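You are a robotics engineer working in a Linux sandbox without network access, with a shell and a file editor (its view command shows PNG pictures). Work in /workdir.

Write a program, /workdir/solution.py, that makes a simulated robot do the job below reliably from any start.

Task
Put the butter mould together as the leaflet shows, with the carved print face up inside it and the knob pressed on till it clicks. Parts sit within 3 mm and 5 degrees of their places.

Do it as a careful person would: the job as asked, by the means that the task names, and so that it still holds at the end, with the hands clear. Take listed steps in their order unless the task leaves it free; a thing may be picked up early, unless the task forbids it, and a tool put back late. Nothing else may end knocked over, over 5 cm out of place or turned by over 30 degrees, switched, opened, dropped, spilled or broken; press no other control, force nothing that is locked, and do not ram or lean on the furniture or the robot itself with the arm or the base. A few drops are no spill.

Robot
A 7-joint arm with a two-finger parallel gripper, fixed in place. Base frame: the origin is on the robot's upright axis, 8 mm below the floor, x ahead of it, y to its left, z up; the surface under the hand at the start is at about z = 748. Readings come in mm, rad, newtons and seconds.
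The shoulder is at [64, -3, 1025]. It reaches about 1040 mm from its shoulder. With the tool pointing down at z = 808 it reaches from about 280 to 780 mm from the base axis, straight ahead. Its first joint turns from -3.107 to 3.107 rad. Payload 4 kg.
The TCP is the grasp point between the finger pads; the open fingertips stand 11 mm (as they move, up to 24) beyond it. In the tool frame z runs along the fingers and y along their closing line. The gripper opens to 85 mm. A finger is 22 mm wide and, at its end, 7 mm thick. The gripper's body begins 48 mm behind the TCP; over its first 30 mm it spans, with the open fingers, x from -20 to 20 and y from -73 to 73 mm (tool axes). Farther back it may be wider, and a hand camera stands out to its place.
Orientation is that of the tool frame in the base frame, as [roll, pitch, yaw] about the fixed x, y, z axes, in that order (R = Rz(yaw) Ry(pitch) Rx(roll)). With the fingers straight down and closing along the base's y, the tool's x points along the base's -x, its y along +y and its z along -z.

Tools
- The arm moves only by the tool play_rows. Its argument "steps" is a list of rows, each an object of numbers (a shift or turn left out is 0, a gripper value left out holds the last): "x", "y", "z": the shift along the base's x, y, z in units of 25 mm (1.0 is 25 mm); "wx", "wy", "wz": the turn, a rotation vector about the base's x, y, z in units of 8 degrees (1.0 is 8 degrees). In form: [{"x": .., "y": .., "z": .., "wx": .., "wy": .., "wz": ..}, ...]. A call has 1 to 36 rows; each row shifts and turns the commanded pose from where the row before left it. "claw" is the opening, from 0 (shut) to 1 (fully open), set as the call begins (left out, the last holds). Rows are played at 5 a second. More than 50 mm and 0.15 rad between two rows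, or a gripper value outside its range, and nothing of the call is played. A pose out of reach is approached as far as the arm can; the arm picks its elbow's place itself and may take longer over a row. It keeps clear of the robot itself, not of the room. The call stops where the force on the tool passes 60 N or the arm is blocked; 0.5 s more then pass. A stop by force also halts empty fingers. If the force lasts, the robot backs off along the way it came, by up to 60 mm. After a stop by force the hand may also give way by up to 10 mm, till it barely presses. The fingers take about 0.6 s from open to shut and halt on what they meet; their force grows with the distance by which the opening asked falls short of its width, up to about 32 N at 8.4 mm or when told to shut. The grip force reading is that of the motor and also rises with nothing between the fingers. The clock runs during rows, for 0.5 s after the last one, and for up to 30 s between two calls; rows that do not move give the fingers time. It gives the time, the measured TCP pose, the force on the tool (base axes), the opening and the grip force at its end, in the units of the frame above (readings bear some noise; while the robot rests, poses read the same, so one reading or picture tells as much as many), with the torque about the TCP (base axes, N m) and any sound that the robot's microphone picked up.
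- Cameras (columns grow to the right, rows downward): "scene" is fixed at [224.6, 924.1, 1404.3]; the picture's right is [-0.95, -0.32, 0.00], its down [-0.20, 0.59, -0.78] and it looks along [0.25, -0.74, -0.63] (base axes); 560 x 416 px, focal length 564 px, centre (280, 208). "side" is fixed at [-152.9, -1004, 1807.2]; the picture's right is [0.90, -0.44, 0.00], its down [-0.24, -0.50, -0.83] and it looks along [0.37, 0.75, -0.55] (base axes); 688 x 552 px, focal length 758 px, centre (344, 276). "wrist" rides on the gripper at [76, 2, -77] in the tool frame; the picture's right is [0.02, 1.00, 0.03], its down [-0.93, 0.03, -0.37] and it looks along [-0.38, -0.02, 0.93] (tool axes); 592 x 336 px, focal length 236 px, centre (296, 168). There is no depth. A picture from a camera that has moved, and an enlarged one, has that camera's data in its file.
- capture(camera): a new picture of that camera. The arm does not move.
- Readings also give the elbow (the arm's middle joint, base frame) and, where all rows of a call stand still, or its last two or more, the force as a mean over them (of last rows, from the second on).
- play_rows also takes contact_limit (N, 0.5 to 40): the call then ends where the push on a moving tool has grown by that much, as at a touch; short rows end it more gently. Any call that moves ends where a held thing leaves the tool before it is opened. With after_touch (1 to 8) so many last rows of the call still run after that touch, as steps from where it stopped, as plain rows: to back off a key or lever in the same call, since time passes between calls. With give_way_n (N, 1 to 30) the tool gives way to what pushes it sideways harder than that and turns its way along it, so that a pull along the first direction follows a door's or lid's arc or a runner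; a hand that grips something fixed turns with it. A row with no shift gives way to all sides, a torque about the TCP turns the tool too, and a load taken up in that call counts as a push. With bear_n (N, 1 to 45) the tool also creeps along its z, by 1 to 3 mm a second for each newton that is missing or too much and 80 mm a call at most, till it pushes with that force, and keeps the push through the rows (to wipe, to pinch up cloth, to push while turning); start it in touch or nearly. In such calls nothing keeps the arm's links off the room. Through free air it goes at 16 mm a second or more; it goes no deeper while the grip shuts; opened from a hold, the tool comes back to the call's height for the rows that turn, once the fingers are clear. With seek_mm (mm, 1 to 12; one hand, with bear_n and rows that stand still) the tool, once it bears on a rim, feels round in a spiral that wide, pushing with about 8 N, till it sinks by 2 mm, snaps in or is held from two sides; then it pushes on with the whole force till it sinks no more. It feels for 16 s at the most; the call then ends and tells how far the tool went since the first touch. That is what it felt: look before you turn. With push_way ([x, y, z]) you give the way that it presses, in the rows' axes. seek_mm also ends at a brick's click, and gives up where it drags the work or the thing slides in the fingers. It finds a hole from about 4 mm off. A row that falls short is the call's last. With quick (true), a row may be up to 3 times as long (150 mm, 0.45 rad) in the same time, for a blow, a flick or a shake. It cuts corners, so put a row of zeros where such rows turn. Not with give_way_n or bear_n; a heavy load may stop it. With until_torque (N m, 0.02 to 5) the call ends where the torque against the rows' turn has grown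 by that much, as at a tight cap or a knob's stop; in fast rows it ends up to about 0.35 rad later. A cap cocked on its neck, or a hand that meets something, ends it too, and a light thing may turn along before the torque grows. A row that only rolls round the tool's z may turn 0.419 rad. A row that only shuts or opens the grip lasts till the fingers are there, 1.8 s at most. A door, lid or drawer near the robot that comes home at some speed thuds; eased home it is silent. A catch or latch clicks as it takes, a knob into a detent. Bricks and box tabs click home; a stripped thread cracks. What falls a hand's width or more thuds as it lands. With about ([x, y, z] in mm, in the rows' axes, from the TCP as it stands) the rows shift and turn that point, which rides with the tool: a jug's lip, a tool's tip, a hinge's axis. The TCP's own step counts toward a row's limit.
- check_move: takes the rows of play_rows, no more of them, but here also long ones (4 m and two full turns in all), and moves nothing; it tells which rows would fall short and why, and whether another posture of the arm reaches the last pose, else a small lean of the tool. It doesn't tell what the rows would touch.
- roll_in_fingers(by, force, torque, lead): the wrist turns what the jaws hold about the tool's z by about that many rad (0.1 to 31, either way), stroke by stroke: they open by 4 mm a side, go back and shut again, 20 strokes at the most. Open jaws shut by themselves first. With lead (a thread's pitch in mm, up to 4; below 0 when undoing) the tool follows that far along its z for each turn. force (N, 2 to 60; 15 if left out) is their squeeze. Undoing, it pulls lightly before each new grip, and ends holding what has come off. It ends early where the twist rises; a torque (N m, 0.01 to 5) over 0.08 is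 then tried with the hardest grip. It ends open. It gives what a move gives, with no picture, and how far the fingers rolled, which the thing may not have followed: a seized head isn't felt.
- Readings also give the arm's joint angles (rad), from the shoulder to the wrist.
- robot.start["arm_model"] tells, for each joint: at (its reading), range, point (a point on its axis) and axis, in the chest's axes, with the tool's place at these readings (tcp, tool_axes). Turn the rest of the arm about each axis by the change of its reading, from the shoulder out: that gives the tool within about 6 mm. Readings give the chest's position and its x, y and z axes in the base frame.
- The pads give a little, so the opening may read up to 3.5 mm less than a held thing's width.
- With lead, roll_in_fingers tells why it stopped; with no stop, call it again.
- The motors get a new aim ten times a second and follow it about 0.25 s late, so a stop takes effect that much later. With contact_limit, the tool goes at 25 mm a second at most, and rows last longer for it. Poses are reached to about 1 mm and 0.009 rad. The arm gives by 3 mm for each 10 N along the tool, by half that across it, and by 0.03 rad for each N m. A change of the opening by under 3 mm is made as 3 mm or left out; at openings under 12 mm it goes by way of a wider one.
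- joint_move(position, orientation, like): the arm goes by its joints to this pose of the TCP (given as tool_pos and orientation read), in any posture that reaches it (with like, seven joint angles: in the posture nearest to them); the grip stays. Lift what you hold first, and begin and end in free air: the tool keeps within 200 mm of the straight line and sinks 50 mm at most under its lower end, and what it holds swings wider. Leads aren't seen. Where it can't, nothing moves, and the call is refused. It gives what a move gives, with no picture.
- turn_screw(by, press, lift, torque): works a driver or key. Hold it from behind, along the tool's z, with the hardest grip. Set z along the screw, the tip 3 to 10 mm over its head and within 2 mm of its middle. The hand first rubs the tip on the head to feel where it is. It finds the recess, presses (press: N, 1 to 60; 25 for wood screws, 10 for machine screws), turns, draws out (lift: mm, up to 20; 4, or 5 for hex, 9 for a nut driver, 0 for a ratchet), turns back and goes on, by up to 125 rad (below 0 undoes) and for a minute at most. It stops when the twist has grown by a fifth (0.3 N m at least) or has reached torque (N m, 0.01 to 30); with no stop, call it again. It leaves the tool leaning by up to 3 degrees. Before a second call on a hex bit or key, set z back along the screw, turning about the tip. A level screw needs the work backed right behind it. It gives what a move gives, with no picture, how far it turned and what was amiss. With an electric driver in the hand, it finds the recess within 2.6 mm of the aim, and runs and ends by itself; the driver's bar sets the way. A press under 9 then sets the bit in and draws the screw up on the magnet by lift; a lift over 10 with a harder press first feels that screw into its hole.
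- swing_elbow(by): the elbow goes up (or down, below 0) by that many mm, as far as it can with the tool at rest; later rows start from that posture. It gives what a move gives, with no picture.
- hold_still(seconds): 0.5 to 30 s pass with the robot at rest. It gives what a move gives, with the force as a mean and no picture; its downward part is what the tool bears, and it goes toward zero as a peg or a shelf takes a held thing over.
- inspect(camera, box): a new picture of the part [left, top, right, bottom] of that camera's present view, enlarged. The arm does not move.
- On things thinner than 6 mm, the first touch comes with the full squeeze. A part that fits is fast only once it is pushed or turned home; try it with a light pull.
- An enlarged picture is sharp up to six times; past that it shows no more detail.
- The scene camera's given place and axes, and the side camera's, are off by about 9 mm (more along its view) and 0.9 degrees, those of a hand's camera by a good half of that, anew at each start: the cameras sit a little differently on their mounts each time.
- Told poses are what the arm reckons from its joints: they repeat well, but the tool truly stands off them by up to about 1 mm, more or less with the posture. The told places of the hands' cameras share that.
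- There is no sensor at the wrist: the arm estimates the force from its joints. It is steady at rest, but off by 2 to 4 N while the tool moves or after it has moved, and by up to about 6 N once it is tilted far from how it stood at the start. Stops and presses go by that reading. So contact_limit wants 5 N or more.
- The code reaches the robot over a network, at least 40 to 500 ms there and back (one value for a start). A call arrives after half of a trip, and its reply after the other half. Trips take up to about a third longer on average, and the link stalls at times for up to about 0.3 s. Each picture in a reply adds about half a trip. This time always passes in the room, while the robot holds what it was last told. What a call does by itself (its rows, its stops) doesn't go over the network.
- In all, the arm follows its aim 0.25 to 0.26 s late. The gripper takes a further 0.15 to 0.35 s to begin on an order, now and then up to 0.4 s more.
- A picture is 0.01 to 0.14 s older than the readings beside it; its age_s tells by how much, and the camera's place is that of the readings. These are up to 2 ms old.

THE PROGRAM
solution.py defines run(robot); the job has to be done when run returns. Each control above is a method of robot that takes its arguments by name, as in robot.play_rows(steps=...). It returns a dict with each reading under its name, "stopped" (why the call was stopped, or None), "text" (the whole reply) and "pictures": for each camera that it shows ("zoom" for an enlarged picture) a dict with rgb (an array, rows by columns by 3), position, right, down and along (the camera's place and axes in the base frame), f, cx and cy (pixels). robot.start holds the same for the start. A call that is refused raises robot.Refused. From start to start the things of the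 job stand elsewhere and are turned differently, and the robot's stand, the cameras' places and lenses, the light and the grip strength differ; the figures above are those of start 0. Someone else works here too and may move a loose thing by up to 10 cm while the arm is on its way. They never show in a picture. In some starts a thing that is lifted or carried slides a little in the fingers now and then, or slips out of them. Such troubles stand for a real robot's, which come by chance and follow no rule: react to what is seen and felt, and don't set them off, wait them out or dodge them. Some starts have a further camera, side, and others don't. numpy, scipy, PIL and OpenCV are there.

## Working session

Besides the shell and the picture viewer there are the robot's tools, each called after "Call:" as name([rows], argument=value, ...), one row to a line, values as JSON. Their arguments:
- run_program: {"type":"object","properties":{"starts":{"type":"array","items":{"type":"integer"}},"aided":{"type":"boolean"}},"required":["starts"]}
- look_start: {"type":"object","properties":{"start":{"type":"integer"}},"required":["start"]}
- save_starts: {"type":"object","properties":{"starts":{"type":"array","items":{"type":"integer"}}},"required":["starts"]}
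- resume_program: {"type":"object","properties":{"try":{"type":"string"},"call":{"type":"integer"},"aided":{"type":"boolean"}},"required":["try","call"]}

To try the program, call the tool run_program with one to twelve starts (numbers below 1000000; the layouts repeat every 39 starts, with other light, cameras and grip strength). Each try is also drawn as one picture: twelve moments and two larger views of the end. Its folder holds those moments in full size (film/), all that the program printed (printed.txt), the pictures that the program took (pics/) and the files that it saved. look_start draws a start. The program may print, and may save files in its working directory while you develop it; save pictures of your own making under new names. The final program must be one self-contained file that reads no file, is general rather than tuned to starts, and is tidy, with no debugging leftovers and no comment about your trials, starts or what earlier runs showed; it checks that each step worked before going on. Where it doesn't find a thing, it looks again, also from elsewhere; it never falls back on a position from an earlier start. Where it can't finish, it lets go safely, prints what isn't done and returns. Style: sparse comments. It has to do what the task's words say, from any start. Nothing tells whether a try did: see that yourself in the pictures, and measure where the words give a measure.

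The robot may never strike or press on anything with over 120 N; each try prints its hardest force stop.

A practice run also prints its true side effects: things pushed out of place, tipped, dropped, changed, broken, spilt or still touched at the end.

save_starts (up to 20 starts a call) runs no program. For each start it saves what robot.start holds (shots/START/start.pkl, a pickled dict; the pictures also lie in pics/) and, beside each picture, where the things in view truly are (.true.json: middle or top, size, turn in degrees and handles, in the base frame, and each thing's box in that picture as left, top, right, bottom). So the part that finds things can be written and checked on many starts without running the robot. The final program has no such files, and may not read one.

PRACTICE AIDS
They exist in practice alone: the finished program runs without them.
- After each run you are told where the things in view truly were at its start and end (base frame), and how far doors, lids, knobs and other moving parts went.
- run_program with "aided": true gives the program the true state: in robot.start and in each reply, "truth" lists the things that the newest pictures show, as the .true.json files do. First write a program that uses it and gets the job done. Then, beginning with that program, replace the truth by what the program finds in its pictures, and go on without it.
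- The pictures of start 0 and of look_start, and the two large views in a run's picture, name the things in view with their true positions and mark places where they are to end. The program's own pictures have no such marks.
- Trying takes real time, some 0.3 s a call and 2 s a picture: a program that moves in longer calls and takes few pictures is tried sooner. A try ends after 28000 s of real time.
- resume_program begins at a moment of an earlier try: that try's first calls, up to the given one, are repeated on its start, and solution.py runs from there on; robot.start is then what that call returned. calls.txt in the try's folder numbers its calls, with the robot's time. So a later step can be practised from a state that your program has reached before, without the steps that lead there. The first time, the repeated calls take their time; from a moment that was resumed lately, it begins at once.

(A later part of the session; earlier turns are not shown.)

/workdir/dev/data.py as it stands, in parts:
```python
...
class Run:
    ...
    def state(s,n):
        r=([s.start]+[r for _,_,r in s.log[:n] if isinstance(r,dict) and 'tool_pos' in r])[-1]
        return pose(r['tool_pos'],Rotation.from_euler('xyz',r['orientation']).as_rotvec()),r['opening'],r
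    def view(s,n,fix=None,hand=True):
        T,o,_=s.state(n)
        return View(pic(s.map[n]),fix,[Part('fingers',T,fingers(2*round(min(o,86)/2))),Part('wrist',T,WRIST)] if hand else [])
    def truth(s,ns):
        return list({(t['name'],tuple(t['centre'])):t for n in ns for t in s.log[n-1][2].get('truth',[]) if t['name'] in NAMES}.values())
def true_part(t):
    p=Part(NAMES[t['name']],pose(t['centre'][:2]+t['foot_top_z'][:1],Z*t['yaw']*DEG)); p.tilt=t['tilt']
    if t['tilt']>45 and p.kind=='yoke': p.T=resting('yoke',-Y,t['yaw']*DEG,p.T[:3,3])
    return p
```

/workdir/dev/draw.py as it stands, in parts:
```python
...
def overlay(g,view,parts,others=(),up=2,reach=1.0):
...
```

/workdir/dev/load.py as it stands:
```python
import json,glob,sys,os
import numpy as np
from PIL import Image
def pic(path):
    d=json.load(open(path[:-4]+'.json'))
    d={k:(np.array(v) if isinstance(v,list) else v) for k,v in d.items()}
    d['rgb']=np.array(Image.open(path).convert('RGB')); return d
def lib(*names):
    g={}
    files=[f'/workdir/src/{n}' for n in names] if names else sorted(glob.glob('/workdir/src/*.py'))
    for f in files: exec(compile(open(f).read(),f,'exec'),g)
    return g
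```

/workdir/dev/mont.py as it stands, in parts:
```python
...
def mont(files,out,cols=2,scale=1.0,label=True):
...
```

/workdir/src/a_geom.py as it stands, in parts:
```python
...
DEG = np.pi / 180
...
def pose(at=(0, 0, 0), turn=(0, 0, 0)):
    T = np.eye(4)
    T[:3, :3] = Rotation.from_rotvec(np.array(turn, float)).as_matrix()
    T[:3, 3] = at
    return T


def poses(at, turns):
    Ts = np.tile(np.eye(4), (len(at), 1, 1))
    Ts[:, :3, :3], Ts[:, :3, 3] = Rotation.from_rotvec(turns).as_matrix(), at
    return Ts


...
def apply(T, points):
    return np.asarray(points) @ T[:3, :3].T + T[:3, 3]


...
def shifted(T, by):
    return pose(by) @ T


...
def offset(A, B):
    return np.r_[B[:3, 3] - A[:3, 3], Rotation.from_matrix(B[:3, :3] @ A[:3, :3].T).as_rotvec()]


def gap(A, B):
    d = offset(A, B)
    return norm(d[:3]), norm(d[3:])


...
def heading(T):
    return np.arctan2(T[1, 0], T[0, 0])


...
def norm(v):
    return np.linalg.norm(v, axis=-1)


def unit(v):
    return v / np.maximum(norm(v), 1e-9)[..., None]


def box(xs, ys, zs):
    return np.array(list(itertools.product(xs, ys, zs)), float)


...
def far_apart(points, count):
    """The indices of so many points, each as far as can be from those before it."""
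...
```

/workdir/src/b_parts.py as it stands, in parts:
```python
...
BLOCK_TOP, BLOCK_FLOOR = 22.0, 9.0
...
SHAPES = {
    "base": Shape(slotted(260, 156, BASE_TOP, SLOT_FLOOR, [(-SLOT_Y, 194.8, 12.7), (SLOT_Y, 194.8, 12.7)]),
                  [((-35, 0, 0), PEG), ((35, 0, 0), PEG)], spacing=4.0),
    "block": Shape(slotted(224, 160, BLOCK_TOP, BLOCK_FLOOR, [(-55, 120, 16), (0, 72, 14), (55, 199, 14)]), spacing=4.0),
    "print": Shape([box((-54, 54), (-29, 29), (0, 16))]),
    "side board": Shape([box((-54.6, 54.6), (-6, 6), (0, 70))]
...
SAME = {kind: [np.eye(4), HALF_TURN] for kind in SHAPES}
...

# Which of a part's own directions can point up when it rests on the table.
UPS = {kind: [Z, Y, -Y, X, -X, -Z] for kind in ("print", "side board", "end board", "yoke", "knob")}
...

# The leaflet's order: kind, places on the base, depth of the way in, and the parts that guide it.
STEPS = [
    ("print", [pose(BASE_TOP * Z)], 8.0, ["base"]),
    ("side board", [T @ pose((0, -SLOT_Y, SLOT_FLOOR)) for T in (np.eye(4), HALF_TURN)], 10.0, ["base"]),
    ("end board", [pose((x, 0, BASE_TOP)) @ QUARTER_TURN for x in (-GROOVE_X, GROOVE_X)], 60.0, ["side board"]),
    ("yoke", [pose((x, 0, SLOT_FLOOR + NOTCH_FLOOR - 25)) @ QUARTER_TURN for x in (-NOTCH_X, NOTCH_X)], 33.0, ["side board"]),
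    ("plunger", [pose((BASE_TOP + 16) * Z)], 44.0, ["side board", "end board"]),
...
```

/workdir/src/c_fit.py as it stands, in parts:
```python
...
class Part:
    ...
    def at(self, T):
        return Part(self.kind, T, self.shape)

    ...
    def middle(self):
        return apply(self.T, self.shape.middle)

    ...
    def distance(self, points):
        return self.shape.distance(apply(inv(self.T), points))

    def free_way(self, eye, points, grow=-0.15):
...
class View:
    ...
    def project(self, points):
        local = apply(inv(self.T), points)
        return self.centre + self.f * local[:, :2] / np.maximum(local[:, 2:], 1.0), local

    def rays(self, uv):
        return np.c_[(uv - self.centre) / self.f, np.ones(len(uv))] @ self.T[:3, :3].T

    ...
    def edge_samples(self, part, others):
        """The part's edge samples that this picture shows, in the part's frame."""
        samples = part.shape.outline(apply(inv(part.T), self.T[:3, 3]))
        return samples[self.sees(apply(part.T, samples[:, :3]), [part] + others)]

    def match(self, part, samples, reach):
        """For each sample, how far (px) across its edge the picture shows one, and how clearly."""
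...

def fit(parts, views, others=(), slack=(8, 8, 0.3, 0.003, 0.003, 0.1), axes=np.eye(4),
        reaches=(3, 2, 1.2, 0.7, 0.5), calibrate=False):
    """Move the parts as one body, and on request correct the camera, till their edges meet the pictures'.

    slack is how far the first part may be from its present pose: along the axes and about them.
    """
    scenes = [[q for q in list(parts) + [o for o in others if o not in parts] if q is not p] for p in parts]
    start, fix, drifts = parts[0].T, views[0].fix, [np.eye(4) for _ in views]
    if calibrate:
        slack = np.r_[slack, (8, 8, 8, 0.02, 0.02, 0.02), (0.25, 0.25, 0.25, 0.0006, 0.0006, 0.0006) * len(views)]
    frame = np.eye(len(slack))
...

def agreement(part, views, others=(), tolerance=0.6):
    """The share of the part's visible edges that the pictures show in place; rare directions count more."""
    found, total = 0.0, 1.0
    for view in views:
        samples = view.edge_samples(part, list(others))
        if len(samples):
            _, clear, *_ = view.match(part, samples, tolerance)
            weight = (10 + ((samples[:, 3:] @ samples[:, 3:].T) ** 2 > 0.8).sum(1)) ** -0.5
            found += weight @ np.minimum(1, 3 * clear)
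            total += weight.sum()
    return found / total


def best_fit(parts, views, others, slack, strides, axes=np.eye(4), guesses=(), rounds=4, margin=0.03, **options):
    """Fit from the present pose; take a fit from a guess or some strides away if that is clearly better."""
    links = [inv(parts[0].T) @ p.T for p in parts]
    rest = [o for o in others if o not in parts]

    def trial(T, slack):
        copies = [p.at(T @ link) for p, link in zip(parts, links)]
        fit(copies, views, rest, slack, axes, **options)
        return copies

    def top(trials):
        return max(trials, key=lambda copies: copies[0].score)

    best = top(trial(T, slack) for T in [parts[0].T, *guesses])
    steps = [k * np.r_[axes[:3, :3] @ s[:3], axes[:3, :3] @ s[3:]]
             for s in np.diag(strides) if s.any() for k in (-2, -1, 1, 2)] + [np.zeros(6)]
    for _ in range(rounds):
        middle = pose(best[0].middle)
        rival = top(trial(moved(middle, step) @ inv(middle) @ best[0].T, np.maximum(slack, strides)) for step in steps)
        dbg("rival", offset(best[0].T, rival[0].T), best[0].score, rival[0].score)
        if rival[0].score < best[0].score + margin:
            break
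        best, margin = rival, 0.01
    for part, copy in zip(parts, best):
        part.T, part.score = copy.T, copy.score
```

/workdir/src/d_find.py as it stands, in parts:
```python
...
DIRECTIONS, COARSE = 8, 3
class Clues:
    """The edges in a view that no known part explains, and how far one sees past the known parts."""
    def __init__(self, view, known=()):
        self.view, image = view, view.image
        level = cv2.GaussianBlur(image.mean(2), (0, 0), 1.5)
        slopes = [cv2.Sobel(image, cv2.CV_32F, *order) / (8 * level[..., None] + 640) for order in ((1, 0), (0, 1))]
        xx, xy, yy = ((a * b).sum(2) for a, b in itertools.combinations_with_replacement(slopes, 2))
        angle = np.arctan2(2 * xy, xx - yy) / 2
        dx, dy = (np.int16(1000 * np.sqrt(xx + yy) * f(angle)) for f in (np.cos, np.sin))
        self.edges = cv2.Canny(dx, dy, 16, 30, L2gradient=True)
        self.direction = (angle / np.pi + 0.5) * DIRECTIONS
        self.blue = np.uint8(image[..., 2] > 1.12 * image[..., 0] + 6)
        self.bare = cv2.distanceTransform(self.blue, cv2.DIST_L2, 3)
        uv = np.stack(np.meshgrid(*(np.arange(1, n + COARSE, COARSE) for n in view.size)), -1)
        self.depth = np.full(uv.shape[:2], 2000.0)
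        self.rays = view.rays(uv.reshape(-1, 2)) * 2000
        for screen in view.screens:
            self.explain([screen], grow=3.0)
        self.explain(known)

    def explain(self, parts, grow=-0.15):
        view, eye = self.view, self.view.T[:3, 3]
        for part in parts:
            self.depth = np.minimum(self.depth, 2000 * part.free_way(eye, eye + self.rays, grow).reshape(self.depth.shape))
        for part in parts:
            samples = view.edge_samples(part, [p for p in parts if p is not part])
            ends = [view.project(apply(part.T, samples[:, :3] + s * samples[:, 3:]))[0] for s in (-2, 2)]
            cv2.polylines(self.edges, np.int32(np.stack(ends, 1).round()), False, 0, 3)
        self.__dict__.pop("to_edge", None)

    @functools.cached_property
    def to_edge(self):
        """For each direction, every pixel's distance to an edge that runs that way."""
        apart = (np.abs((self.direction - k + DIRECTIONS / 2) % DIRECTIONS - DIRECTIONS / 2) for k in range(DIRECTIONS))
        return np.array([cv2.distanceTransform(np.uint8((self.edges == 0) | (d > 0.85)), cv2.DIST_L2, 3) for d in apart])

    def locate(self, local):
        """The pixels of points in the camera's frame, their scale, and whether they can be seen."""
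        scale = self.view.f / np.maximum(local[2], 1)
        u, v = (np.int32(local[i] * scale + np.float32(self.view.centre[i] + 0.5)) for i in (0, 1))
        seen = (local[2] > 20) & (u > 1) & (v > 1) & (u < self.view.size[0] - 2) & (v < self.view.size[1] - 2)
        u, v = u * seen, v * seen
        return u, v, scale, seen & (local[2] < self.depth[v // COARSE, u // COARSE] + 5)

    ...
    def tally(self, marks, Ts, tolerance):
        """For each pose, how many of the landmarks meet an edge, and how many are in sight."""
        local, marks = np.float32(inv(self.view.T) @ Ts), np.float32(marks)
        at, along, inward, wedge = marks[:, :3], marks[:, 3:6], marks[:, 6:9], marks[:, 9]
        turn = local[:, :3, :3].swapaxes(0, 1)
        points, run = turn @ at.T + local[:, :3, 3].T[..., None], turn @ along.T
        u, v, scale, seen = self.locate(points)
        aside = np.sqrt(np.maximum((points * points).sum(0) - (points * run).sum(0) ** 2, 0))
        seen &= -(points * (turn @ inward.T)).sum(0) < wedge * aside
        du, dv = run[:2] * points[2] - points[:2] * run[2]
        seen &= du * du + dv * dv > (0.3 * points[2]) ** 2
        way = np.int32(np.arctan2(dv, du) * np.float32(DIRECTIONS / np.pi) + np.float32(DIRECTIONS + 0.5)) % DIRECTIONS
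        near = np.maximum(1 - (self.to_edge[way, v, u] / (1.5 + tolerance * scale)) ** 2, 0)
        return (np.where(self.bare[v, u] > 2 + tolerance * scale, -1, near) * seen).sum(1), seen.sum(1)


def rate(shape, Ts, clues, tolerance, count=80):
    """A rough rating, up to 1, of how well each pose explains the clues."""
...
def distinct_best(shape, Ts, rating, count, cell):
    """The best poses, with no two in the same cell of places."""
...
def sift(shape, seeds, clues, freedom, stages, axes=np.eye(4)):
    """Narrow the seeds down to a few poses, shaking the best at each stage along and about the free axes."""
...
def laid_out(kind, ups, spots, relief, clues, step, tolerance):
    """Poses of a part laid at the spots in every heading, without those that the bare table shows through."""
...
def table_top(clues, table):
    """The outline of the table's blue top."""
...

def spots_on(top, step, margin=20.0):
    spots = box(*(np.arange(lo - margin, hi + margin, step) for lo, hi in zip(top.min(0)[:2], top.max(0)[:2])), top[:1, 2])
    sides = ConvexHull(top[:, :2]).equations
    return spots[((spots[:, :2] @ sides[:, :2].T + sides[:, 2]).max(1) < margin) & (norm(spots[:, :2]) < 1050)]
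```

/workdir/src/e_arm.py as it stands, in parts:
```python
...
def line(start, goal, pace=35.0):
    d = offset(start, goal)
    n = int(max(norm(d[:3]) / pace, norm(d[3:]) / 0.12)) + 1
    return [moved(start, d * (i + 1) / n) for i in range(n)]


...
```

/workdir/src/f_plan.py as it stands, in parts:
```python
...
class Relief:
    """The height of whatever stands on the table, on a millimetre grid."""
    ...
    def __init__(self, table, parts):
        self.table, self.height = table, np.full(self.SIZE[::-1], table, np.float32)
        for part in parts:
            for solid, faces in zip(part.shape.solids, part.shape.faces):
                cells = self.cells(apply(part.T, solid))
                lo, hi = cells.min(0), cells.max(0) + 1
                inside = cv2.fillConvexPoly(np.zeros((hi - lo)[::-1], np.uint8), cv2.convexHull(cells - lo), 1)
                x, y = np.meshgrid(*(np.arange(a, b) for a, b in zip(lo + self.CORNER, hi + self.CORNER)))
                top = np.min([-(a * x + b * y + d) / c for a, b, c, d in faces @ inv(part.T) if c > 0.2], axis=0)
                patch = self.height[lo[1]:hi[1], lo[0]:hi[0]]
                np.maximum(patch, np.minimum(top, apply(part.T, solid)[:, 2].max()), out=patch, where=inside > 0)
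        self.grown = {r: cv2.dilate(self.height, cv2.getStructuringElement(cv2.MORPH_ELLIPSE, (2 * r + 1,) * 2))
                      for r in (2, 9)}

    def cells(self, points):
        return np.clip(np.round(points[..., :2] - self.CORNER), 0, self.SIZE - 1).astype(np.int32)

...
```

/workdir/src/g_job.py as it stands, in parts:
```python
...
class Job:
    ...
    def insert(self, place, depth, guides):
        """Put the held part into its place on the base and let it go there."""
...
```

View /tmp/m.png

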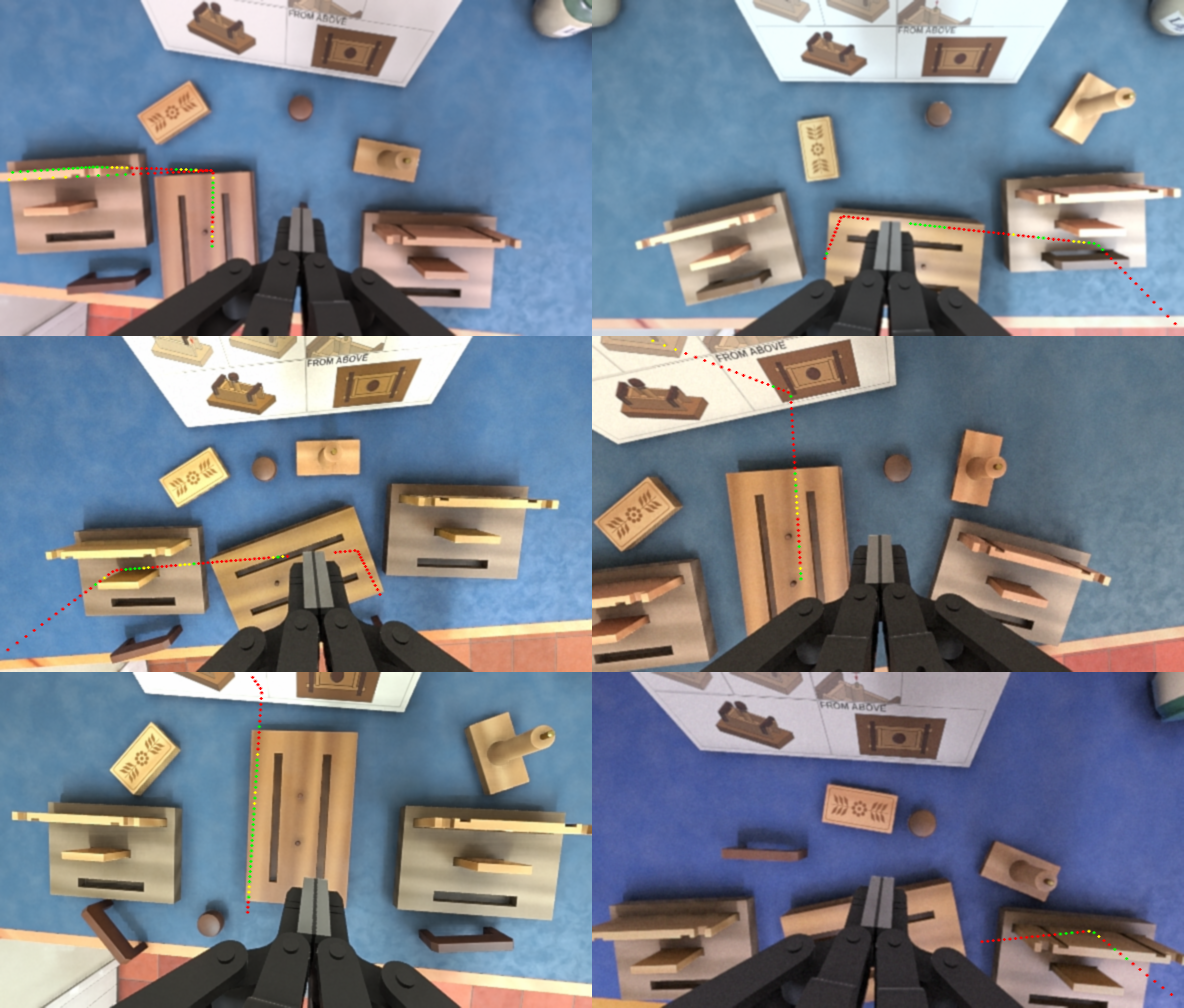

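```bash
cd /workdir && python3 - <<'E'
p='/workdir/src/b_parts.py'; s=open(p).read()
s=s.replace('''# Which of a part's own''','''# Turns about its middle after which a part looks nearly, but not quite, the same.
ALIKE = {"block": [np.pi * Z], "side board": [np.pi * X, np.pi * Y, np.pi * Z], "end board": [np.pi / 2 * Y],
         "yoke": [np.pi * X], "knob": [np.pi * X]}

# Where a draining block can hold a part.
RACK = {"side board": (0, 55, BLOCK_FLOOR), "end board": (0, 0, BLOCK_FLOOR), "yoke": (0, -55, BLOCK_FLOOR)}

# Which of a part's own''')
s=s.replace('''# The leaflet's order''','''THINGS = {"base": 1, "leaflet": 1, "block": 2, "side board": 2, "plunger": 1, "print": 1, "end board": 2, "yoke": 2, "knob": 1}

# The leaflet's order''')
open(p,'w').write(s)
E
cat >> src/d_find.py <<'E'


LEVEL, FREE = np.array([1, 1, 0, 0, 0, 1]), np.ones(6)


class Search:
    """Finds parts in a set of views, each among the edges that those found before it leave unexplained."""

    def __init__(self, views, known, top, centre=None, radius=np.inf):
        self.views, self.known, self.top = views, list(known), top
        self.centre, self.radius = top[0] if centre is None else centre, radius
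        self.clues = [Clues(view, self.known) for view in views]

    def add(self, part):
        self.known.append(part)
        for clue in self.clues:
            clue.explain([part])

    def spots(self, step):
        spots = spots_on(self.top, step)
        return spots[norm((spots - self.centre)[:, :2]) < self.radius]

    def lying(self, kind, ups, step, on=None):
        relief = Relief(self.top[0, 2], self.known if on is None else on)
        return laid_out(kind, ups, self.spots(step), relief, self.clues, step, step)

    def slots(self, kind):
        """The places made for the part, and poses on the way into them."""
        racks = [p.T @ pose(RACK[kind]) for p in self.known if p.kind == "block" and kind in RACK]
        seats = [p.T @ shifted(place, up * Z) for p in self.known for name, places, depth, _ in STEPS
                 if p.kind == "base" and name == kind for place in places for up in np.arange(0, depth + 3, 3.0)]
        return np.reshape(racks + seats, (-1, 4, 4))

    def upright(self, kind):
        if kind == "leaflet":
            spots = self.spots(12)
            facing = np.outer(np.arctan2(spots[:, 1], spots[:, 0]), Z)
            return self.best(kind, np.vstack([poses(spots, facing + a * Z) for a in np.arange(-1, 1, 0.05)]), LEVEL, 12)
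        step = 12 if kind in ("base", "block") else 8
        return self.best(kind, np.vstack([self.slots(kind), self.lying(kind, [Z], step, on=[])]), LEVEL, step)

    def level(self, kind):
        return self.best(kind, self.lying(kind, UPS[kind], 8), LEVEL, 8)

    def tilted(self, kind):
        ups = unit(box(*[np.linspace(-1, 1, 12)] * 3))
        ups = ups[np.all([ups @ (1, 2, 4) >= apply(same, ups) @ (1, 2, 4) - same[:3, 3] @ (1, 2, 4) - 1e-6 for same in SAME[kind]], axis=0)]
        ups = ups[far_apart(ups, 70 // len(SAME[kind]) + 3)]
        return self.best(kind, np.vstack([self.slots(kind), self.lying(kind, ups, 14)]), FREE, 12)

    def best(self, kind, seeds, freedom, tolerance):
        shape, free = SHAPES[kind], freedom is FREE
        stages = [(tolerance, 1500, 14), (8, 600, 25), (5, 200, 50), (3.5, 60, 100), (2, 20, 150), (1.5, 20, 0)] if free \
            else [(tolerance, 400, 10), (5, 100, 15), (2.5, 30, 20), (1.5, 20, 0)]
        parts = [Part(kind, np.eye(4))]
        if len(seeds):
            Ts = sift(shape, seeds, self.clues, freedom, stages)
            parts = [self.fitted(kind, T, free) for T in distinct_best(shape, Ts, -np.arange(len(Ts)), 4, 8)]
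            T = max(parts, key=lambda p: p.score).T
            parts += [self.fitted(kind, T @ pose(shape.middle, turn) @ pose(-shape.middle), free) for turn in ALIKE.get(kind, ())]
        return max(parts, key=lambda p: p.score)

    def fitted(self, kind, T, free):
        part = Part(kind, T)
        fit([part], self.views, self.known, (4, 4, 4, 0.1, 0.1, 0.1) if free else (4, 4, 1, 0.003, 0.003, 0.1), reaches=(4, 3, 2, 1.2, 0.7))
        part.a, part.b = part.score, rate(part.shape, part.T[None], self.clues, 1.0, 200)[0]
        part.score = (part.a + part.b) / 2
        return part
E
python3 - <<'E'
p='/workdir/src/f_plan.py'; s=open(p).read()
old=s[s.index("        self.grown = {"):s.index("    def cells(")]
s=s.replace(old,'''
    @functools.cached_property
    def grown(self):
        return {r: cv2.dilate(self.height, cv2.getStructuringElement(cv2.MORPH_ELLIPSE, (2 * r + 1,) * 2)) for r in (2, 9)}

''')
open(p,'w').write(s)
E
cat > /tmp/t3.py <<'E'
import sys; sys.path.insert(0,'/workdir/dev')
from data import *
for s in map(int,sys.argv[1:]):
    r=Run('017_start%d'%s); k=[k for k in r.keep if k[1]=='survey'][0]
    views=[r.view(n,k[3]) for n in r.wrist[:6]]; base=Part('base',k[2]); truth=[true_part(t) for t in r.truth(r.wrist[:6])]
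    top=table_top([Clues(v) for v in views],base.T[2,3]); S=Search(views,[base],top); line=[]; t0=time.time()
    def err(p):
        c=[q for q in truth if q.kind==p.kind]
        if not c: return '%s %d'%(p.middle.round(),heading(p.T)/DEG)
        q=min(c,key=lambda q:norm(q.middle-p.middle)); return '%.0f/%.0f'%(norm(q.middle-p.middle),min(gap(q.T@m,p.T)[1] for m in SAME[p.kind])/DEG)
    left=[]
    for kind,n in THINGS.items():
        for _ in range(n-(kind=='base')):
            p=S.upright(kind); line.append('%s %.2f,%.2f %s'%(kind[:4],p.a,p.b,err(p)))
            if p.score>.58 or kind=='leaflet': S.add(p)
            else: left.append(kind)
    for kind in left:
        p=S.level(kind); line.append('L:%s %.2f,%.2f %s'%(kind[:4],p.a,p.b,err(p))); S.add(p)
    print(s,'%.0fs'%(time.time()-t0),' | '.join(line)); t0=time.time()
    print('   false:',' | '.join('%s %.2f,%.2f'%(kind[:4],p.a,p.b) for kind in UPS for p in [S.level(kind)]),'%.0fs'%(time.time()-t0))
E
(python3 /tmp/t3.py 39 42 45 49 > /tmp/o1 2>&1 &  python3 /tmp/t3.py 51 56 60 75 >/tmp/o2 2>&1; wait); sed 's/0\././g' /tmp/o1 /tmp/o2
```

```text
39 37s leaf .95,.67 [877. 177. 881.] -4 | bloc .73,.65 0/0 | bloc .73,.63 1/0 | side .46,.35 253/180 | side .46,.35 253/180 | plun .81,.73 1/0 | prin .94,.79 1/0 | end  .58,.45 374/1 | end  .58,.45 374/1 | yoke .84,.61 1/1 | yoke .82,.62 2/0 | knob .92,.60 1/12 | L:side .48,.38 262/180 | L:side .74,.41 353/7 | L:end  .93,.53 1/0 | L:end  .51,.48 363/7
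   false: prin .47,.48 | side .50,.29 | end  .85,.54 | yoke .55,.42 | knob .48,.41 | plun .53,.46 33s
42 32s leaf .95,.70 [862. 141. 871.] 1 | bloc .73,.64 1/1 | bloc .72,.64 1/0 | side .83,.39 1/0 | side .57,.40 430/92 | plun .85,.71 1/0 | prin .89,.76 1/0 | end  .90,.50 1/0 | end  .83,.54 2/0 | yoke .54,.33 413/31 | yoke .54,.33 413/31 | knob .87,.63 1/10 | L:side .62,.35 402/165 | L:yoke .39,.29 160/2 | L:yoke .36,.35 139/180
   false: prin .56,.42 | side .59,.35 | end  .51,.49 | yoke .62,.31 | knob .39,.33 | plun .57,.29 33s
45 17s leaf .95,.70 [858. 123. 872.] 1 | bloc .80,.66 1/0 | bloc .77,.70 1/1 | side .81,.35 1/1 | side .87,.43 1/0 | plun .84,.76 1/0 | prin .93,.81 1/1 | end  .97,.56 1/1 | end  .93,.53 1/0 | yoke .86,.68 1/0 | yoke .83,.67 1/0 | knob .90,.67 1/12
   false: prin .71,.40 | side .62,.37 | end  .63,.47 | yoke .46,.37 | knob .60,.42 | plun .47,.39 32s
49 31s leaf .94,.66 [841. 363. 876.] 11 | bloc .80,.70 2/0 | bloc .78,.71 1/0 | side .90,.44 2/0 | side .46,.38 266/180 | plun .80,.72 1/1 | prin .95,.85 2/0 | end  .62,.46 324/7 | end  .62,.46 324/7 | yoke .90,.70 2/0 | yoke .89,.68 1/0 | knob .84,.64 1/13 | L:side .63,.32 372/93 | L:end  .69,.51 376/6 | L:end  .42,.51 157/32
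   false: prin .57,.33 | side .50,.30 | end  .55,.41 | yoke .49,.40 | knob .56,.35 | plun .39,.26 31s
51 25s leaf .93,.60 [919. 21. 88.] 0 | bloc .81,.72 2/0 | bloc .76,.74 2/0 | side .43,.36 259/0 | side .43,.36 259/0 | plun .87,.70 2/0 | prin .93,.80 3/0 | end  .88,.63 2/0 | end  .88,.62 2/0 | yoke .88,.66 3/0 | yoke .83,.66 1/1 | knob .89,.64 2/4 | L:side .51,.47 305/90 | L:side .44,.40 295/180
   false: prin .53,.54 | side .40,.42 | end  .88,.59 | yoke .45,.45 | knob .40,.52 | plun .64,.40 24s
56 29s leaf .95,.68 [819. 25. 88.] 0 | bloc .76,.69 1/0 | bloc .75,.66 2/1 | side .89,.31 1/0 | side .75,.44 422/88 | plun .80,.71 2/0 | prin .96,.81 1/0 | end  .59,.43 66/1 | end  .59,.43 66/1 | yoke .80,.62 1/0 | yoke .55,.43 105/90 | knob .85,.63 0/8 | L:end  .71,.58 478/7 | L:end  .52,.54 47/1 | L:yoke .73,.53 2/1
   false: prin .67,.50 | side .45,.35 | end  .63,.54 | yoke .44,.32 | knob .45,.42 | plun .43,.46 38s
60 30s leaf .79,.49 [ 616. -592.  872.] -92 | bloc .76,.65 2/0 | bloc .71,.59 3/1 | side .68,.36 10/180 | side .68,.36 10/180 | plun .77,.64 1/0 | prin .72,.62 2/0 | end  .71,.48 1/0 | end  .66,.45 335/1 | yoke .73,.55 3/1 | yoke .74,.52 4/0 | knob .70,.51 3/12 | L:side .59,.48 337/90 | L:side .48,.41 324/168 | L:end  .72,.63 410/89
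   false: prin .58,.46 | side .30,.34 | end  .70,.35 | yoke .66,.41 | knob .45,.32 | plun .43,.34 28s
75 21s leaf .87,.59 [889.  71. 882.] -9 | bloc .82,.70 2/0 | bloc .68,.66 2/0 | side .89,.36 1/0 | side .85,.45 1/0 | plun .77,.71 2/1 | prin .78,.71 3/0 | end  .91,.49 2/1 | end  .86,.47 1/0 | yoke .84,.35 2/0 | yoke .42,.39 155/23 | knob .87,.61 2/8 | L:yoke .86,.62 2/2
   false: prin .59,.43 | side .53,.33 | end  .68,.52 | yoke .48,.46 | knob .68,.48 | plun .55,.49 28s
```

```bash
cd /workdir && python3 - <<'E'
p='/workdir/src/d_find.py'; s=open(p).read()
s=s.replace('''    def explain(self''','''    def confine(self, top):
        """Leave out what lies beside the table's top."""
        eye = self.view.T[:3, 3]
        hits = eye + self.rays * ((top[0, 2] - eye[2]) / np.minimum(self.rays[:, 2:], -1))
        self.depth[(outside(top, hits) > -2).reshape(self.depth.shape)] = 0

    def explain(self''')
s=s.replace('''def spots_on(top, step, margin=20.0):''','''def outside(top, points):
    sides = ConvexHull(top[:, :2]).equations
    return (points[:, :2] @ sides[:, :2].T + sides[:, 2]).max(1)


def spots_on(top, step, margin=20.0):''')
s=s.replace('''    sides = ConvexHull(top[:, :2]).equations
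    return spots[((spots[:, :2] @ sides[:, :2].T + sides[:, 2]).max(1) < margin) & (norm(spots[:, :2]) < 1050)]''','''    return spots[(outside(top, spots) < margin) & (norm(spots[:, :2]) < 1050)]''')
s=s.replace('''for view in views]

    def add''','''for view in views]
        for clue in self.clues:
            clue.confine(top)

    def add''')
s=s.replace('''        return self.best(kind, np.vstack([self.slots(kind), self.lying(kind, [Z], step, on=[])]), LEVEL, step)''','''        homes = [p.T @ pose(RACK[kind]) for p in self.known if p.kind == "block" and kind in RACK]
        return self.best(kind, self.lying(kind, [Z], step), LEVEL, step, homes)''')
old=s[s.index("    def best(self"):s.index("    def fitted(")]
s=s.replace(old,'''    def best(self, kind, seeds, freedom, tolerance, likely=()):
        shape, free = SHAPES[kind], freedom is FREE
        stages = [(tolerance, 1500, 14), (8, 600, 25), (5, 200, 50), (3.5, 60, 100), (2, 20, 150), (1.5, 20, 0)] if free \\
            else [(tolerance, 400, 10), (5, 100, 15), (2.5, 30, 20), (1.5, 20, 0)]
        Ts = sift(shape, np.vstack([seeds, [np.eye(4)]]), self.clues, freedom, stages)
        parts = [self.fitted(kind, T, free) for T in [*likely, *distinct_best(shape, Ts, -np.arange(len(Ts)), 4, 8)]]
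        T = max(parts, key=lambda p: p.score).T
        parts += [self.fitted(kind, T @ pose(shape.middle, turn) @ pose(-shape.middle), free) for turn in ALIKE.get(kind, ())]
        return max(parts, key=lambda p: p.score)

''')
open(p,'w').write(s)
s=open('/tmp/t3.py').read()
s=s[:s.index("    print('   false")]+'''    F=[S.level(kind) for kind in UPS]
    print('   false:',' | '.join('%s %.2f,%.2f'%(p.kind[:4],p.a,p.b) for p in F),'%.0fs'%(time.time()-t0))
    mont([overlay(g,v,F,S.known,up=1) for v in views],'/tmp/f%d.png'%s,2)
'''
open('/tmp/t3.py','w').write(s)
E
(python3 /tmp/t3.py 39 42 45 49 > /tmp/o1 2>&1 &  python3 /tmp/t3.py 51 56 60 75 >/tmp/o2 2>&1; wait); sed -E 's/([ ,])0\./\1./g' /tmp/o1 /tmp/o2
```

```text
39 21s leaf .95,.67 [877. 176. 881.] -4 | bloc .73,.65 0/0 | bloc .73,.63 1/0 | side .86,.35 1/0 | side .74,.40 352/9 | plun .81,.73 1/0 | prin .94,.79 1/0 | end  .93,.53 1/0 | end  .85,.55 1/1 | yoke .84,.61 1/1 | yoke .82,.61 2/0 | knob .92,.60 1/8 | L:side .45,.32 343/94
   false: prin .53,.49 | side .55,.29 | end  .76,.52 | yoke .50,.40 | knob .52,.34 | plun .42,.39 24s
42 26s leaf .95,.70 [862. 141. 871.] 1 | bloc .73,.64 1/1 | bloc .72,.64 1/0 | side .83,.39 1/0 | side .61,.37 403/163 | plun .85,.71 1/0 | prin .89,.76 1/0 | end  .90,.50 1/0 | end  .83,.54 1/0 | yoke .78,.21 0/0 | yoke .78,.21 0/0 | knob .88,.62 1/11 | L:side .62,.37 403/163 | L:yoke .41,.31 386/90 | L:yoke .43,.27 423/180
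   false: prin .43,.34 | side .41,.26 | end  .67,.41 | yoke .38,.30 | knob .41,.35 | plun .56,.27 22s
45 15s leaf .95,.70 [858. 123. 872.] 1 | bloc .80,.66 1/0 | bloc .77,.70 1/1 | side .81,.35 1/1 | side .87,.43 1/0 | plun .84,.76 1/0 | prin .93,.81 1/1 | end  .97,.56 1/1 | end  .92,.53 1/0 | yoke .83,.66 1/0 | yoke .86,.60 1/0 | knob .90,.67 1/12
   false: prin .65,.40 | side .63,.41 | end  .70,.47 | yoke .47,.35 | knob .57,.42 | plun .43,.37 22s
49 14s leaf .94,.66 [841. 363. 876.] 11 | bloc .80,.70 2/0 | bloc .78,.71 1/0 | side .90,.44 2/0 | side .83,.36 2/0 | plun .80,.72 1/1 | prin .95,.85 2/0 | end  .93,.35 1/0 | end  .73,.50 378/5 | yoke .90,.70 2/0 | yoke .89,.67 1/0 | knob .85,.63 1/0
   false: prin .58,.41 | side .62,.33 | end  .64,.48 | yoke .48,.39 | knob .44,.36 | plun .35,.27 25s
51 22s leaf .94,.60 [919. 210. 879.] 0 | bloc .81,.72 2/0 | bloc .76,.74 2/0 | side .86,.20 2/1 | side .86,.20 2/1 | plun .87,.70 2/0 | prin .93,.80 3/0 | end  .88,.63 2/0 | end  .88,.62 2/0 | yoke .83,.66 1/1 | yoke .89,.60 3/0 | knob .89,.64 2/4 | L:side .62,.38 328/2 | L:side .48,.21 300/177
   false: prin .40,.33 | side .33,.21 | end  .41,.32 | yoke .36,.28 | knob .53,.24 | plun .33,.27 20s
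56 26s leaf .95,.68 [819. 250. 880.] 0 | bloc .76,.69 1/0 | bloc .75,.66 2/1 | side .89,.31 1/0 | side .66,.45 373/174 | plun .80,.71 2/0 | prin .96,.81 1/0 | end  .67,.59 476/7 | end  .82,.37 0/1 | yoke .80,.62 1/0 | yoke .43,.39 105/91 | knob .85,.63 0/8 | L:side .61,.36 373/170 | L:yoke .49,.42 96/91
   false: prin .48,.40 | side .45,.33 | end  .60,.54 | yoke .41,.36 | knob .46,.42 | plun .48,.47 28s
60 19s leaf .83,.39 [948.  84. 872.] 7 | bloc .76,.65 2/0 | bloc .71,.59 3/1 | side .82,.35 1/0 | side .60,.17 2/1 | plun .77,.64 1/0 | prin .77,.59 2/0 | end  .72,.49 1/0 | end  .70,.33 4/1 | yoke .73,.55 3/1 | yoke .74,.52 4/0 | knob .70,.50 3/10 | L:side .48,.17 136/90 | L:end  .54,.39 364/90
   false: prin .48,.30 | side .40,.32 | end  .42,.29 | yoke .37,.29 | knob .43,.30 | plun .56,.31 21s
75 16s leaf .86,.59 [889.  71. 881.] -9 | bloc .82,.70 2/0 | bloc .68,.66 2/0 | side .85,.45 1/0 | side .89,.36 1/0 | plun .77,.71 2/1 | prin .78,.71 3/0 | end  .91,.49 2/1 | end  .86,.47 1/0 | yoke .84,.35 2/0 | yoke .84,.00 2/0 | knob .87,.61 2/8 | L:yoke .87,.60 2/2
   false: prin .56,.43 | side .58,.41 | end  .55,.50 | yoke .65,.48 | knob .45,.44 | plun .62,.41 19s
```

View /tmp/f39.png

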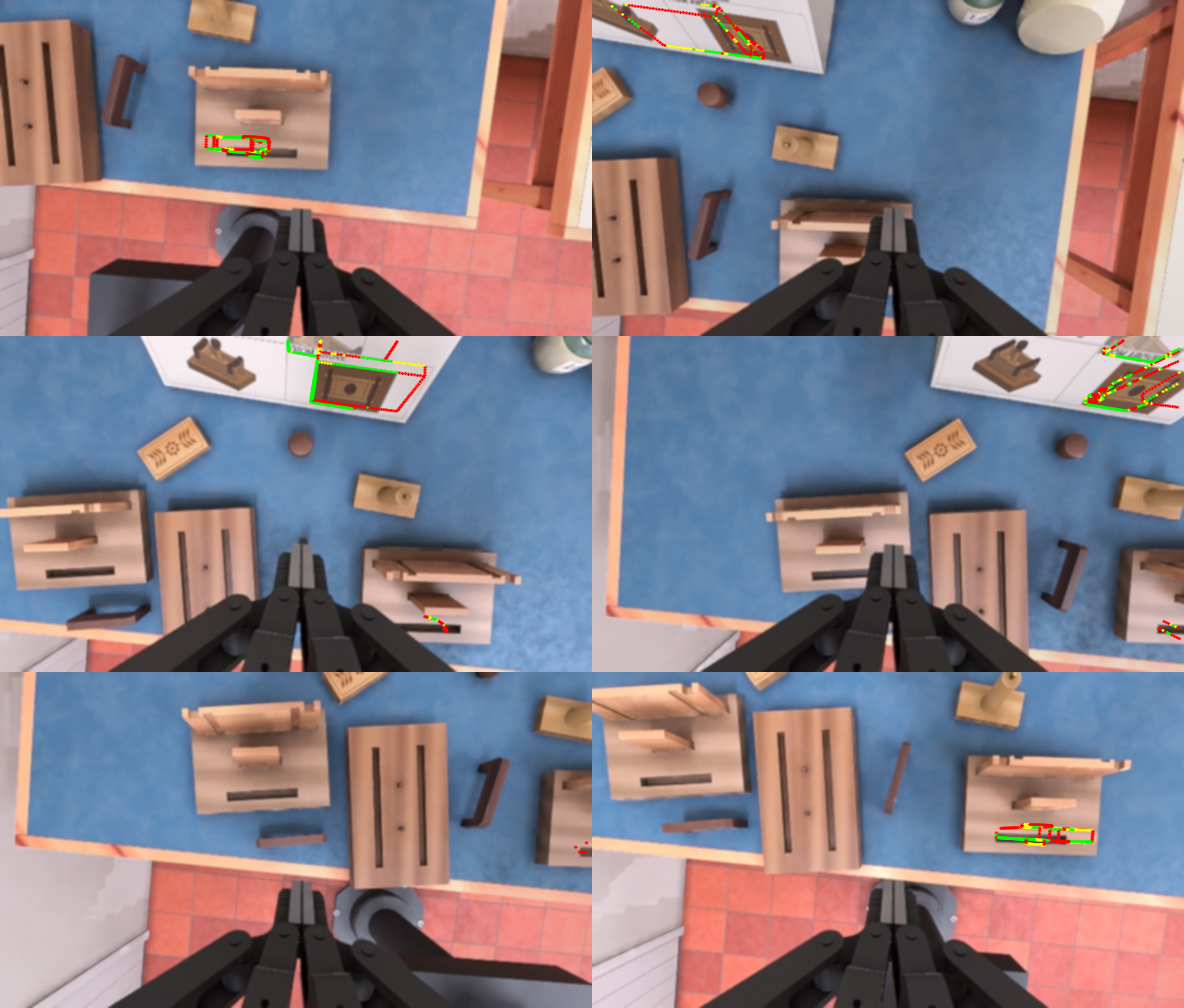

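```bash
cd /workdir && python3 - <<'E'
p='/workdir/src/c_fit.py'; s=open(p).read()
old=s[s.index("def agreement("):s.index("def best_fit(")]
s=s.replace(old,'''def agreement(part, views, others=()):
    """The share of the part's visible edges that the pictures show in place."""
    _, weight, met = map(np.concatenate, zip(*(view.support(part, others) for view in views)))
    return weight @ met / (1 + weight.sum())


''')
s=s.replace('''

def fit(parts''','''
    def support(self, part, others):
        """Points on the part's visible edges, their weights (more for rare directions) and how well each is met."""
        samples = self.edge_samples(part, others)
        weight = (10 + ((samples[:, 3:] @ samples[:, 3:].T) ** 2 > 0.8).sum(1)) ** -0.5
        met = np.minimum(1, 3 * self.match(part, samples, 0.6)[1]) if len(samples) else weight
        return apply(part.T, samples[:, :3]), weight, met


def fit(parts''').replace("[part] + others)]","[part, *others])]")
open(p,'w').write(s)
p='/workdir/src/d_find.py'; s=open(p).read()
old=s[s.index("        for screen in view.screens:"):s.index("    def confine(")]
s=s.replace(old,'''        self.taken, self.points, self.met = np.zeros_like(self.edges), np.zeros((0, 3)), np.zeros(0)
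        for screen in view.screens:
            self.cover(screen, 3.0)
        self.explain(known)

''')
old=s[s.index("    def explain("):s.index("    @functools.cached_property\n    def to_edge")]
s=s.replace(old,'''    def cover(self, part, grow=-0.15):
        eye = self.view.T[:3, 3]
        share = part.free_way(eye, eye + self.rays, grow).reshape(self.depth.shape)
        self.depth = np.minimum(self.depth, 2000 * share)
        if part.kind not in THINGS or part.kind == "leaflet":
            self.edges[cv2.resize(np.uint8(share < 1), None, fx=COARSE, fy=COARSE)[:len(self.edges), :len(self.edges.T)] > 0] = 0
        kept = part.free_way(eye, self.points) >= 1
        self.points, self.met = self.points[kept], self.met[kept]

    def explain(self, parts):
        view = self.view
        for part in parts:
            self.cover(part)
        for part in parts:
            others = [p for p in parts if p is not part]
            samples, (points, _, met) = view.edge_samples(part, others), view.support(part, others)
            ends = [view.project(apply(part.T, samples[:, :3] + s * samples[:, 3:]))[0] for s in (-2, 2)]
            cv2.polylines(self.taken, np.int32(np.stack(ends, 1).round()), False, 1, 2)
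            self.points, self.met = np.vstack([self.points, points]), np.r_[self.met, met]
        self.edges[self.taken > 0] = 0
        self.__dict__.pop("to_edge", None)

    def weigh(self, part, known):
        """For and against a part: its own new edges should show, and the known edges behind it shouldn't."""
        points, weight, met = self.view.support(part, known)
        u, v = np.int32(self.view.project(points)[0].round()).T
        weight, met = weight * np.where(self.taken[v, u], 0.2, 1), np.where(self.bare[v, u] > 3, 0, met)
        hidden = self.met[part.free_way(self.view.T[:3, 3], self.points, -2.5) < 1]
        return weight @ met + 0.1 * (1 - hidden).sum(), weight.sum() + 0.1 * len(hidden)

''')
s=s.replace("        seen &= du * du + dv * dv > (0.3 * points[2]) ** 2\n","        seen &= (du * du + dv * dv > (0.3 * points[2]) ** 2) & (self.taken[v, u] == 0)\n")
s=s.replace('''        part.a, part.b = part.score, rate(part.shape, part.T[None], self.clues, 1.0, 200)[0]
        part.score = (part.a + part.b) / 2
''','''        found, total = np.sum([clue.weigh(part, self.known) for clue in self.clues], axis=0)
        core = apply(part.T, part.shape.core[::7])
        clash = np.any([p.distance(core) < -1 for p in self.known] + [core[:, 2] < self.top[0, 2] - 12], axis=0).mean()
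        part.a, part.b = part.score, found / (total + 3) - 4 * clash
        part.score = part.b
''')
s=s.replace('''homes = [p.T @ pose(RACK[kind]) for p in self.known if p.kind == "block" and kind in RACK]''','''homes = [p.T @ T @ pose(RACK[kind]) for p in self.known if p.kind == "block" and kind in RACK for T in SAME["block"]]''')
open(p,'w').write(s)
E
sed -i 's/p.score>.58/p.score>.6/' /tmp/t3.py
(python3 /tmp/t3.py 39 42 45 49 > /tmp/o1 2>&1 &  python3 /tmp/t3.py 51 56 60 75 >/tmp/o2 2>&1; wait); sed -E 's/([ ,])0\./\1./g' /tmp/o1 /tmp/o2
```

```text
39 17s leaf .95,.90 [877. 176. 881.] -4 | bloc .73,.72 1/0 | bloc .73,.72 0/0 | side .86,.81 1/0 | side .85,.81 1/0 | plun .81,.80 1/0 | prin .94,.91 1/0 | end  .93,.83 1/0 | end  .85,.81 1/1 | yoke .84,.82 1/1 | yoke .82,.80 2/0 | knob .92,.90 1/12
   false: prin .46,.39 | side .40,.28 | end  .42,.32 | yoke .48,.41 | knob .49,.37 | plun .53,.50 24s
42 17s leaf .95,.90 [862. 141. 871.] 1 | bloc .72,.71 1/0 | bloc .73,.72 1/1 | side .83,.78 1/0 | side .79,.74 1/0 | plun .85,.83 1/0 | prin .89,.88 1/0 | end  .90,.82 1/0 | end  .83,.81 1/0 | yoke .77,.70 1/1 | yoke .78,.69 0/0 | knob .88,.86 1/13
   false: prin .44,.29 | side .35,.23 | end  .43,.39 | yoke .35,.31 | knob .35,.30 | plun .63,.59 24s
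45 18s leaf .95,.90 [858. 123. 872.] 1 | bloc .80,.80 1/0 | bloc .77,.76 1/1 | side .81,.78 1/1 | side .87,.74 1/0 | plun .84,.83 1/0 | prin .94,.92 1/1 | end  .97,.87 1/1 | end  .93,.81 1/0 | yoke .86,.85 1/0 | yoke .83,.81 1/0 | knob .90,.89 1/12
   false: prin .40,.34 | side .37,.28 | end  .40,.33 | yoke .48,.40 | knob .44,.37 | plun .25,.23 24s
49 18s leaf .94,.88 [841. 363. 876.] 11 | bloc .80,.79 2/0 | bloc .78,.77 1/0 | side .90,.80 2/0 | side .83,.72 2/0 | plun .80,.78 1/1 | prin .95,.92 2/0 | end  .93,.85 1/0 | end  .83,.78 2/0 | yoke .89,.88 1/0 | yoke .90,.88 2/0 | knob .84,.82 1/2
   false: prin .56,.32 | side .50,.45 | end  .54,.43 | yoke .51,.41 | knob .43,.37 | plun .36,.26 26s
51 14s leaf .94,.88 [919. 210. 879.] 0 | bloc .81,.80 2/0 | bloc .76,.75 2/0 | side .87,.83 2/0 | side .84,.74 2/0 | plun .87,.84 2/0 | prin .93,.90 3/0 | end  .88,.89 2/0 | end  .88,.84 2/0 | yoke .88,.86 3/0 | yoke .83,.81 1/1 | knob .89,.88 2/13
   false: prin .41,.43 | side .31,.32 | end  .40,.42 | yoke .48,.31 | knob .48,.34 | plun .33,.27 18s
56 22s leaf .95,.89 [819. 250. 880.] 0 | bloc .76,.75 1/0 | bloc .75,.74 2/1 | side .86,.80 2/0 | side .89,.72 1/0 | plun .80,.79 2/0 | prin .96,.93 1/0 | end  .82,.81 0/1 | end  .81,.78 2/1 | yoke .80,.79 1/0 | yoke .49,.45 99/90 | knob .85,.83 0/8 | L:yoke .54,.49 117/90
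   false: prin .42,.37 | side .35,.24 | end  .51,.42 | yoke .45,.36 | knob .49,.40 | plun .38,.31 29s
60 20s leaf .61,.53 [949.  84. 872.] 7 | bloc .76,.75 2/0 | bloc .71,.70 3/1 | side .82,.68 1/0 | side .60,.58 2/1 | plun .77,.75 1/0 | prin .77,.74 2/0 | end  .72,.74 1/0 | end  .72,.61 4/1 | yoke .74,.73 4/0 | yoke .73,.71 3/1 | knob .70,.69 3/4 | L:side .43,.36 289/180
   false: prin .62,.42 | side .33,.37 | end  .62,.50 | yoke .50,.40 | knob .51,.42 | plun .43,.35 21s
75 21s leaf .86,.80 [889.  71. 881.] -9 | bloc .82,.80 2/0 | bloc .68,.68 2/0 | side .89,.81 1/0 | side .85,.78 1/0 | plun .77,.75 2/1 | prin .78,.75 3/0 | end  .91,.86 2/1 | end  .86,.77 1/0 | yoke .84,.84 2/0 | yoke .43,.38 87/90 | knob .87,.85 2/12 | L:yoke .86,.83 2/1
   false: prin .55,.45 | side .32,.24 | end  .48,.41 | yoke .63,.55 | knob .38,.34 | plun .44,.26 21s
```

```bash
cd /workdir && cat > /tmp/t4.py <<'E'
import sys; sys.path.insert(0,'/workdir/dev')
from data import *
out=[]
for s,vs in ((56,(0,5)),(60,(0,1,2,3))):
    r=Run('017_start%d'%s); k=[k for k in r.keep if k[1]=='survey'][0]
    views=[r.view(n,k[3]) for n in r.wrist[:6]]; base=Part('base',k[2]); truth=[true_part(t) for t in r.truth(r.wrist[:6])]
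    top=table_top([Clues(v) for v in views],base.T[2,3])
    for p in truth: fit([p],views,truth)
    for i in vs:
        im=overlay(g,views[i],truth,up=1,reach=3); cv2.polylines(im,[np.int32(views[i].project(top)[0])],True,(255,255,255)); out.append(im)
    for n,v in zip(r.wrist,views):
        f=fit([p.at(p.T) for p in truth],[v],slack=(.01,.01,.01,1e-5,1e-5,1e-5),calibrate=True,reaches=(5,4,3,2,1)); print(s,n,offset(k[3],f),r.log[n-2][0],pic(r.map[n]).get('age_s'),r.state(n)[2]['joint angles'])
mont(out,'/tmp/m.png',2)
E
python3 /tmp/t4.py
```

```text
56 3 [ 0.374 -0.055  0.57   0.001 -0.     0.   ] play_rows 0.024 [-0.349, -0.101, 0.278, 2.077, -0.223, 0.888, 0.749]
56 5 [-0.88  -1.139 -0.188 -0.003  0.003  0.002] play_rows 0.019 [-0.213, 0.358, 0.192, 1.541, -0.244, 0.932, 0.499]
56 7 [-0.496 -0.211 -0.007 -0.     0.     0.   ] play_rows 0.023 [0.443, 0.354, 0.155, 1.545, 0.058, 0.915, -0.337]
56 9 [ 0.408  0.058 -1.558 -0.    -0.003  0.001] play_rows 0.017 [0.902, 0.749, 0.154, 0.869, 0.154, 1.29, -0.829]
56 11 [ 0.835  1.245 -0.2    0.002 -0.002  0.   ] play_rows 0.036 [1.251, 0.466, 0.162, 1.374, 0.258, 1.168, -1.199]
56 13 [ 0.048 -0.097  0.348 -0.     0.     0.   ] play_rows 0.044 [0.955, -0.112, 0.29, 2.084, 0.309, 0.906, -0.822]
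60 3 [-4.665 -0.369 -9.066 -0.013  0.017  0.002] play_rows 0.085 [-0.504, -0.063, 0.192, 2.04, -0.265, 0.909, 0.834]
60 5 [ 0.591  2.453  1.538  0.001 -0.001  0.   ] play_rows 0.091 [-0.314, 0.38, 0.108, 1.503, -0.216, 0.949, 0.508]
60 7 [-0.697  1.411  0.641  0.004  0.003 -0.001] play_rows 0.074 [0.351, 0.347, 0.08, 1.552, 0.084, 0.911, -0.321]
60 9 [-0.138  2.019  0.906  0.009  0.002 -0.005] play_rows 0.08 [0.869, 0.703, 0.119, 0.953, 0.178, 1.239, -0.826]
60 11 [ 0.245 -0.248 -1.838  0.001 -0.002 -0.006] play_rows 0.066 [1.213, 0.419, 0.124, 1.443, 0.291, 1.136, -1.206]
60 13 [-1.644 -0.1    0.061 -0.     0.003 -0.001] play_rows 0.096 [0.881, -0.131, 0.281, 2.1, 0.293, 0.897, -0.747]
```

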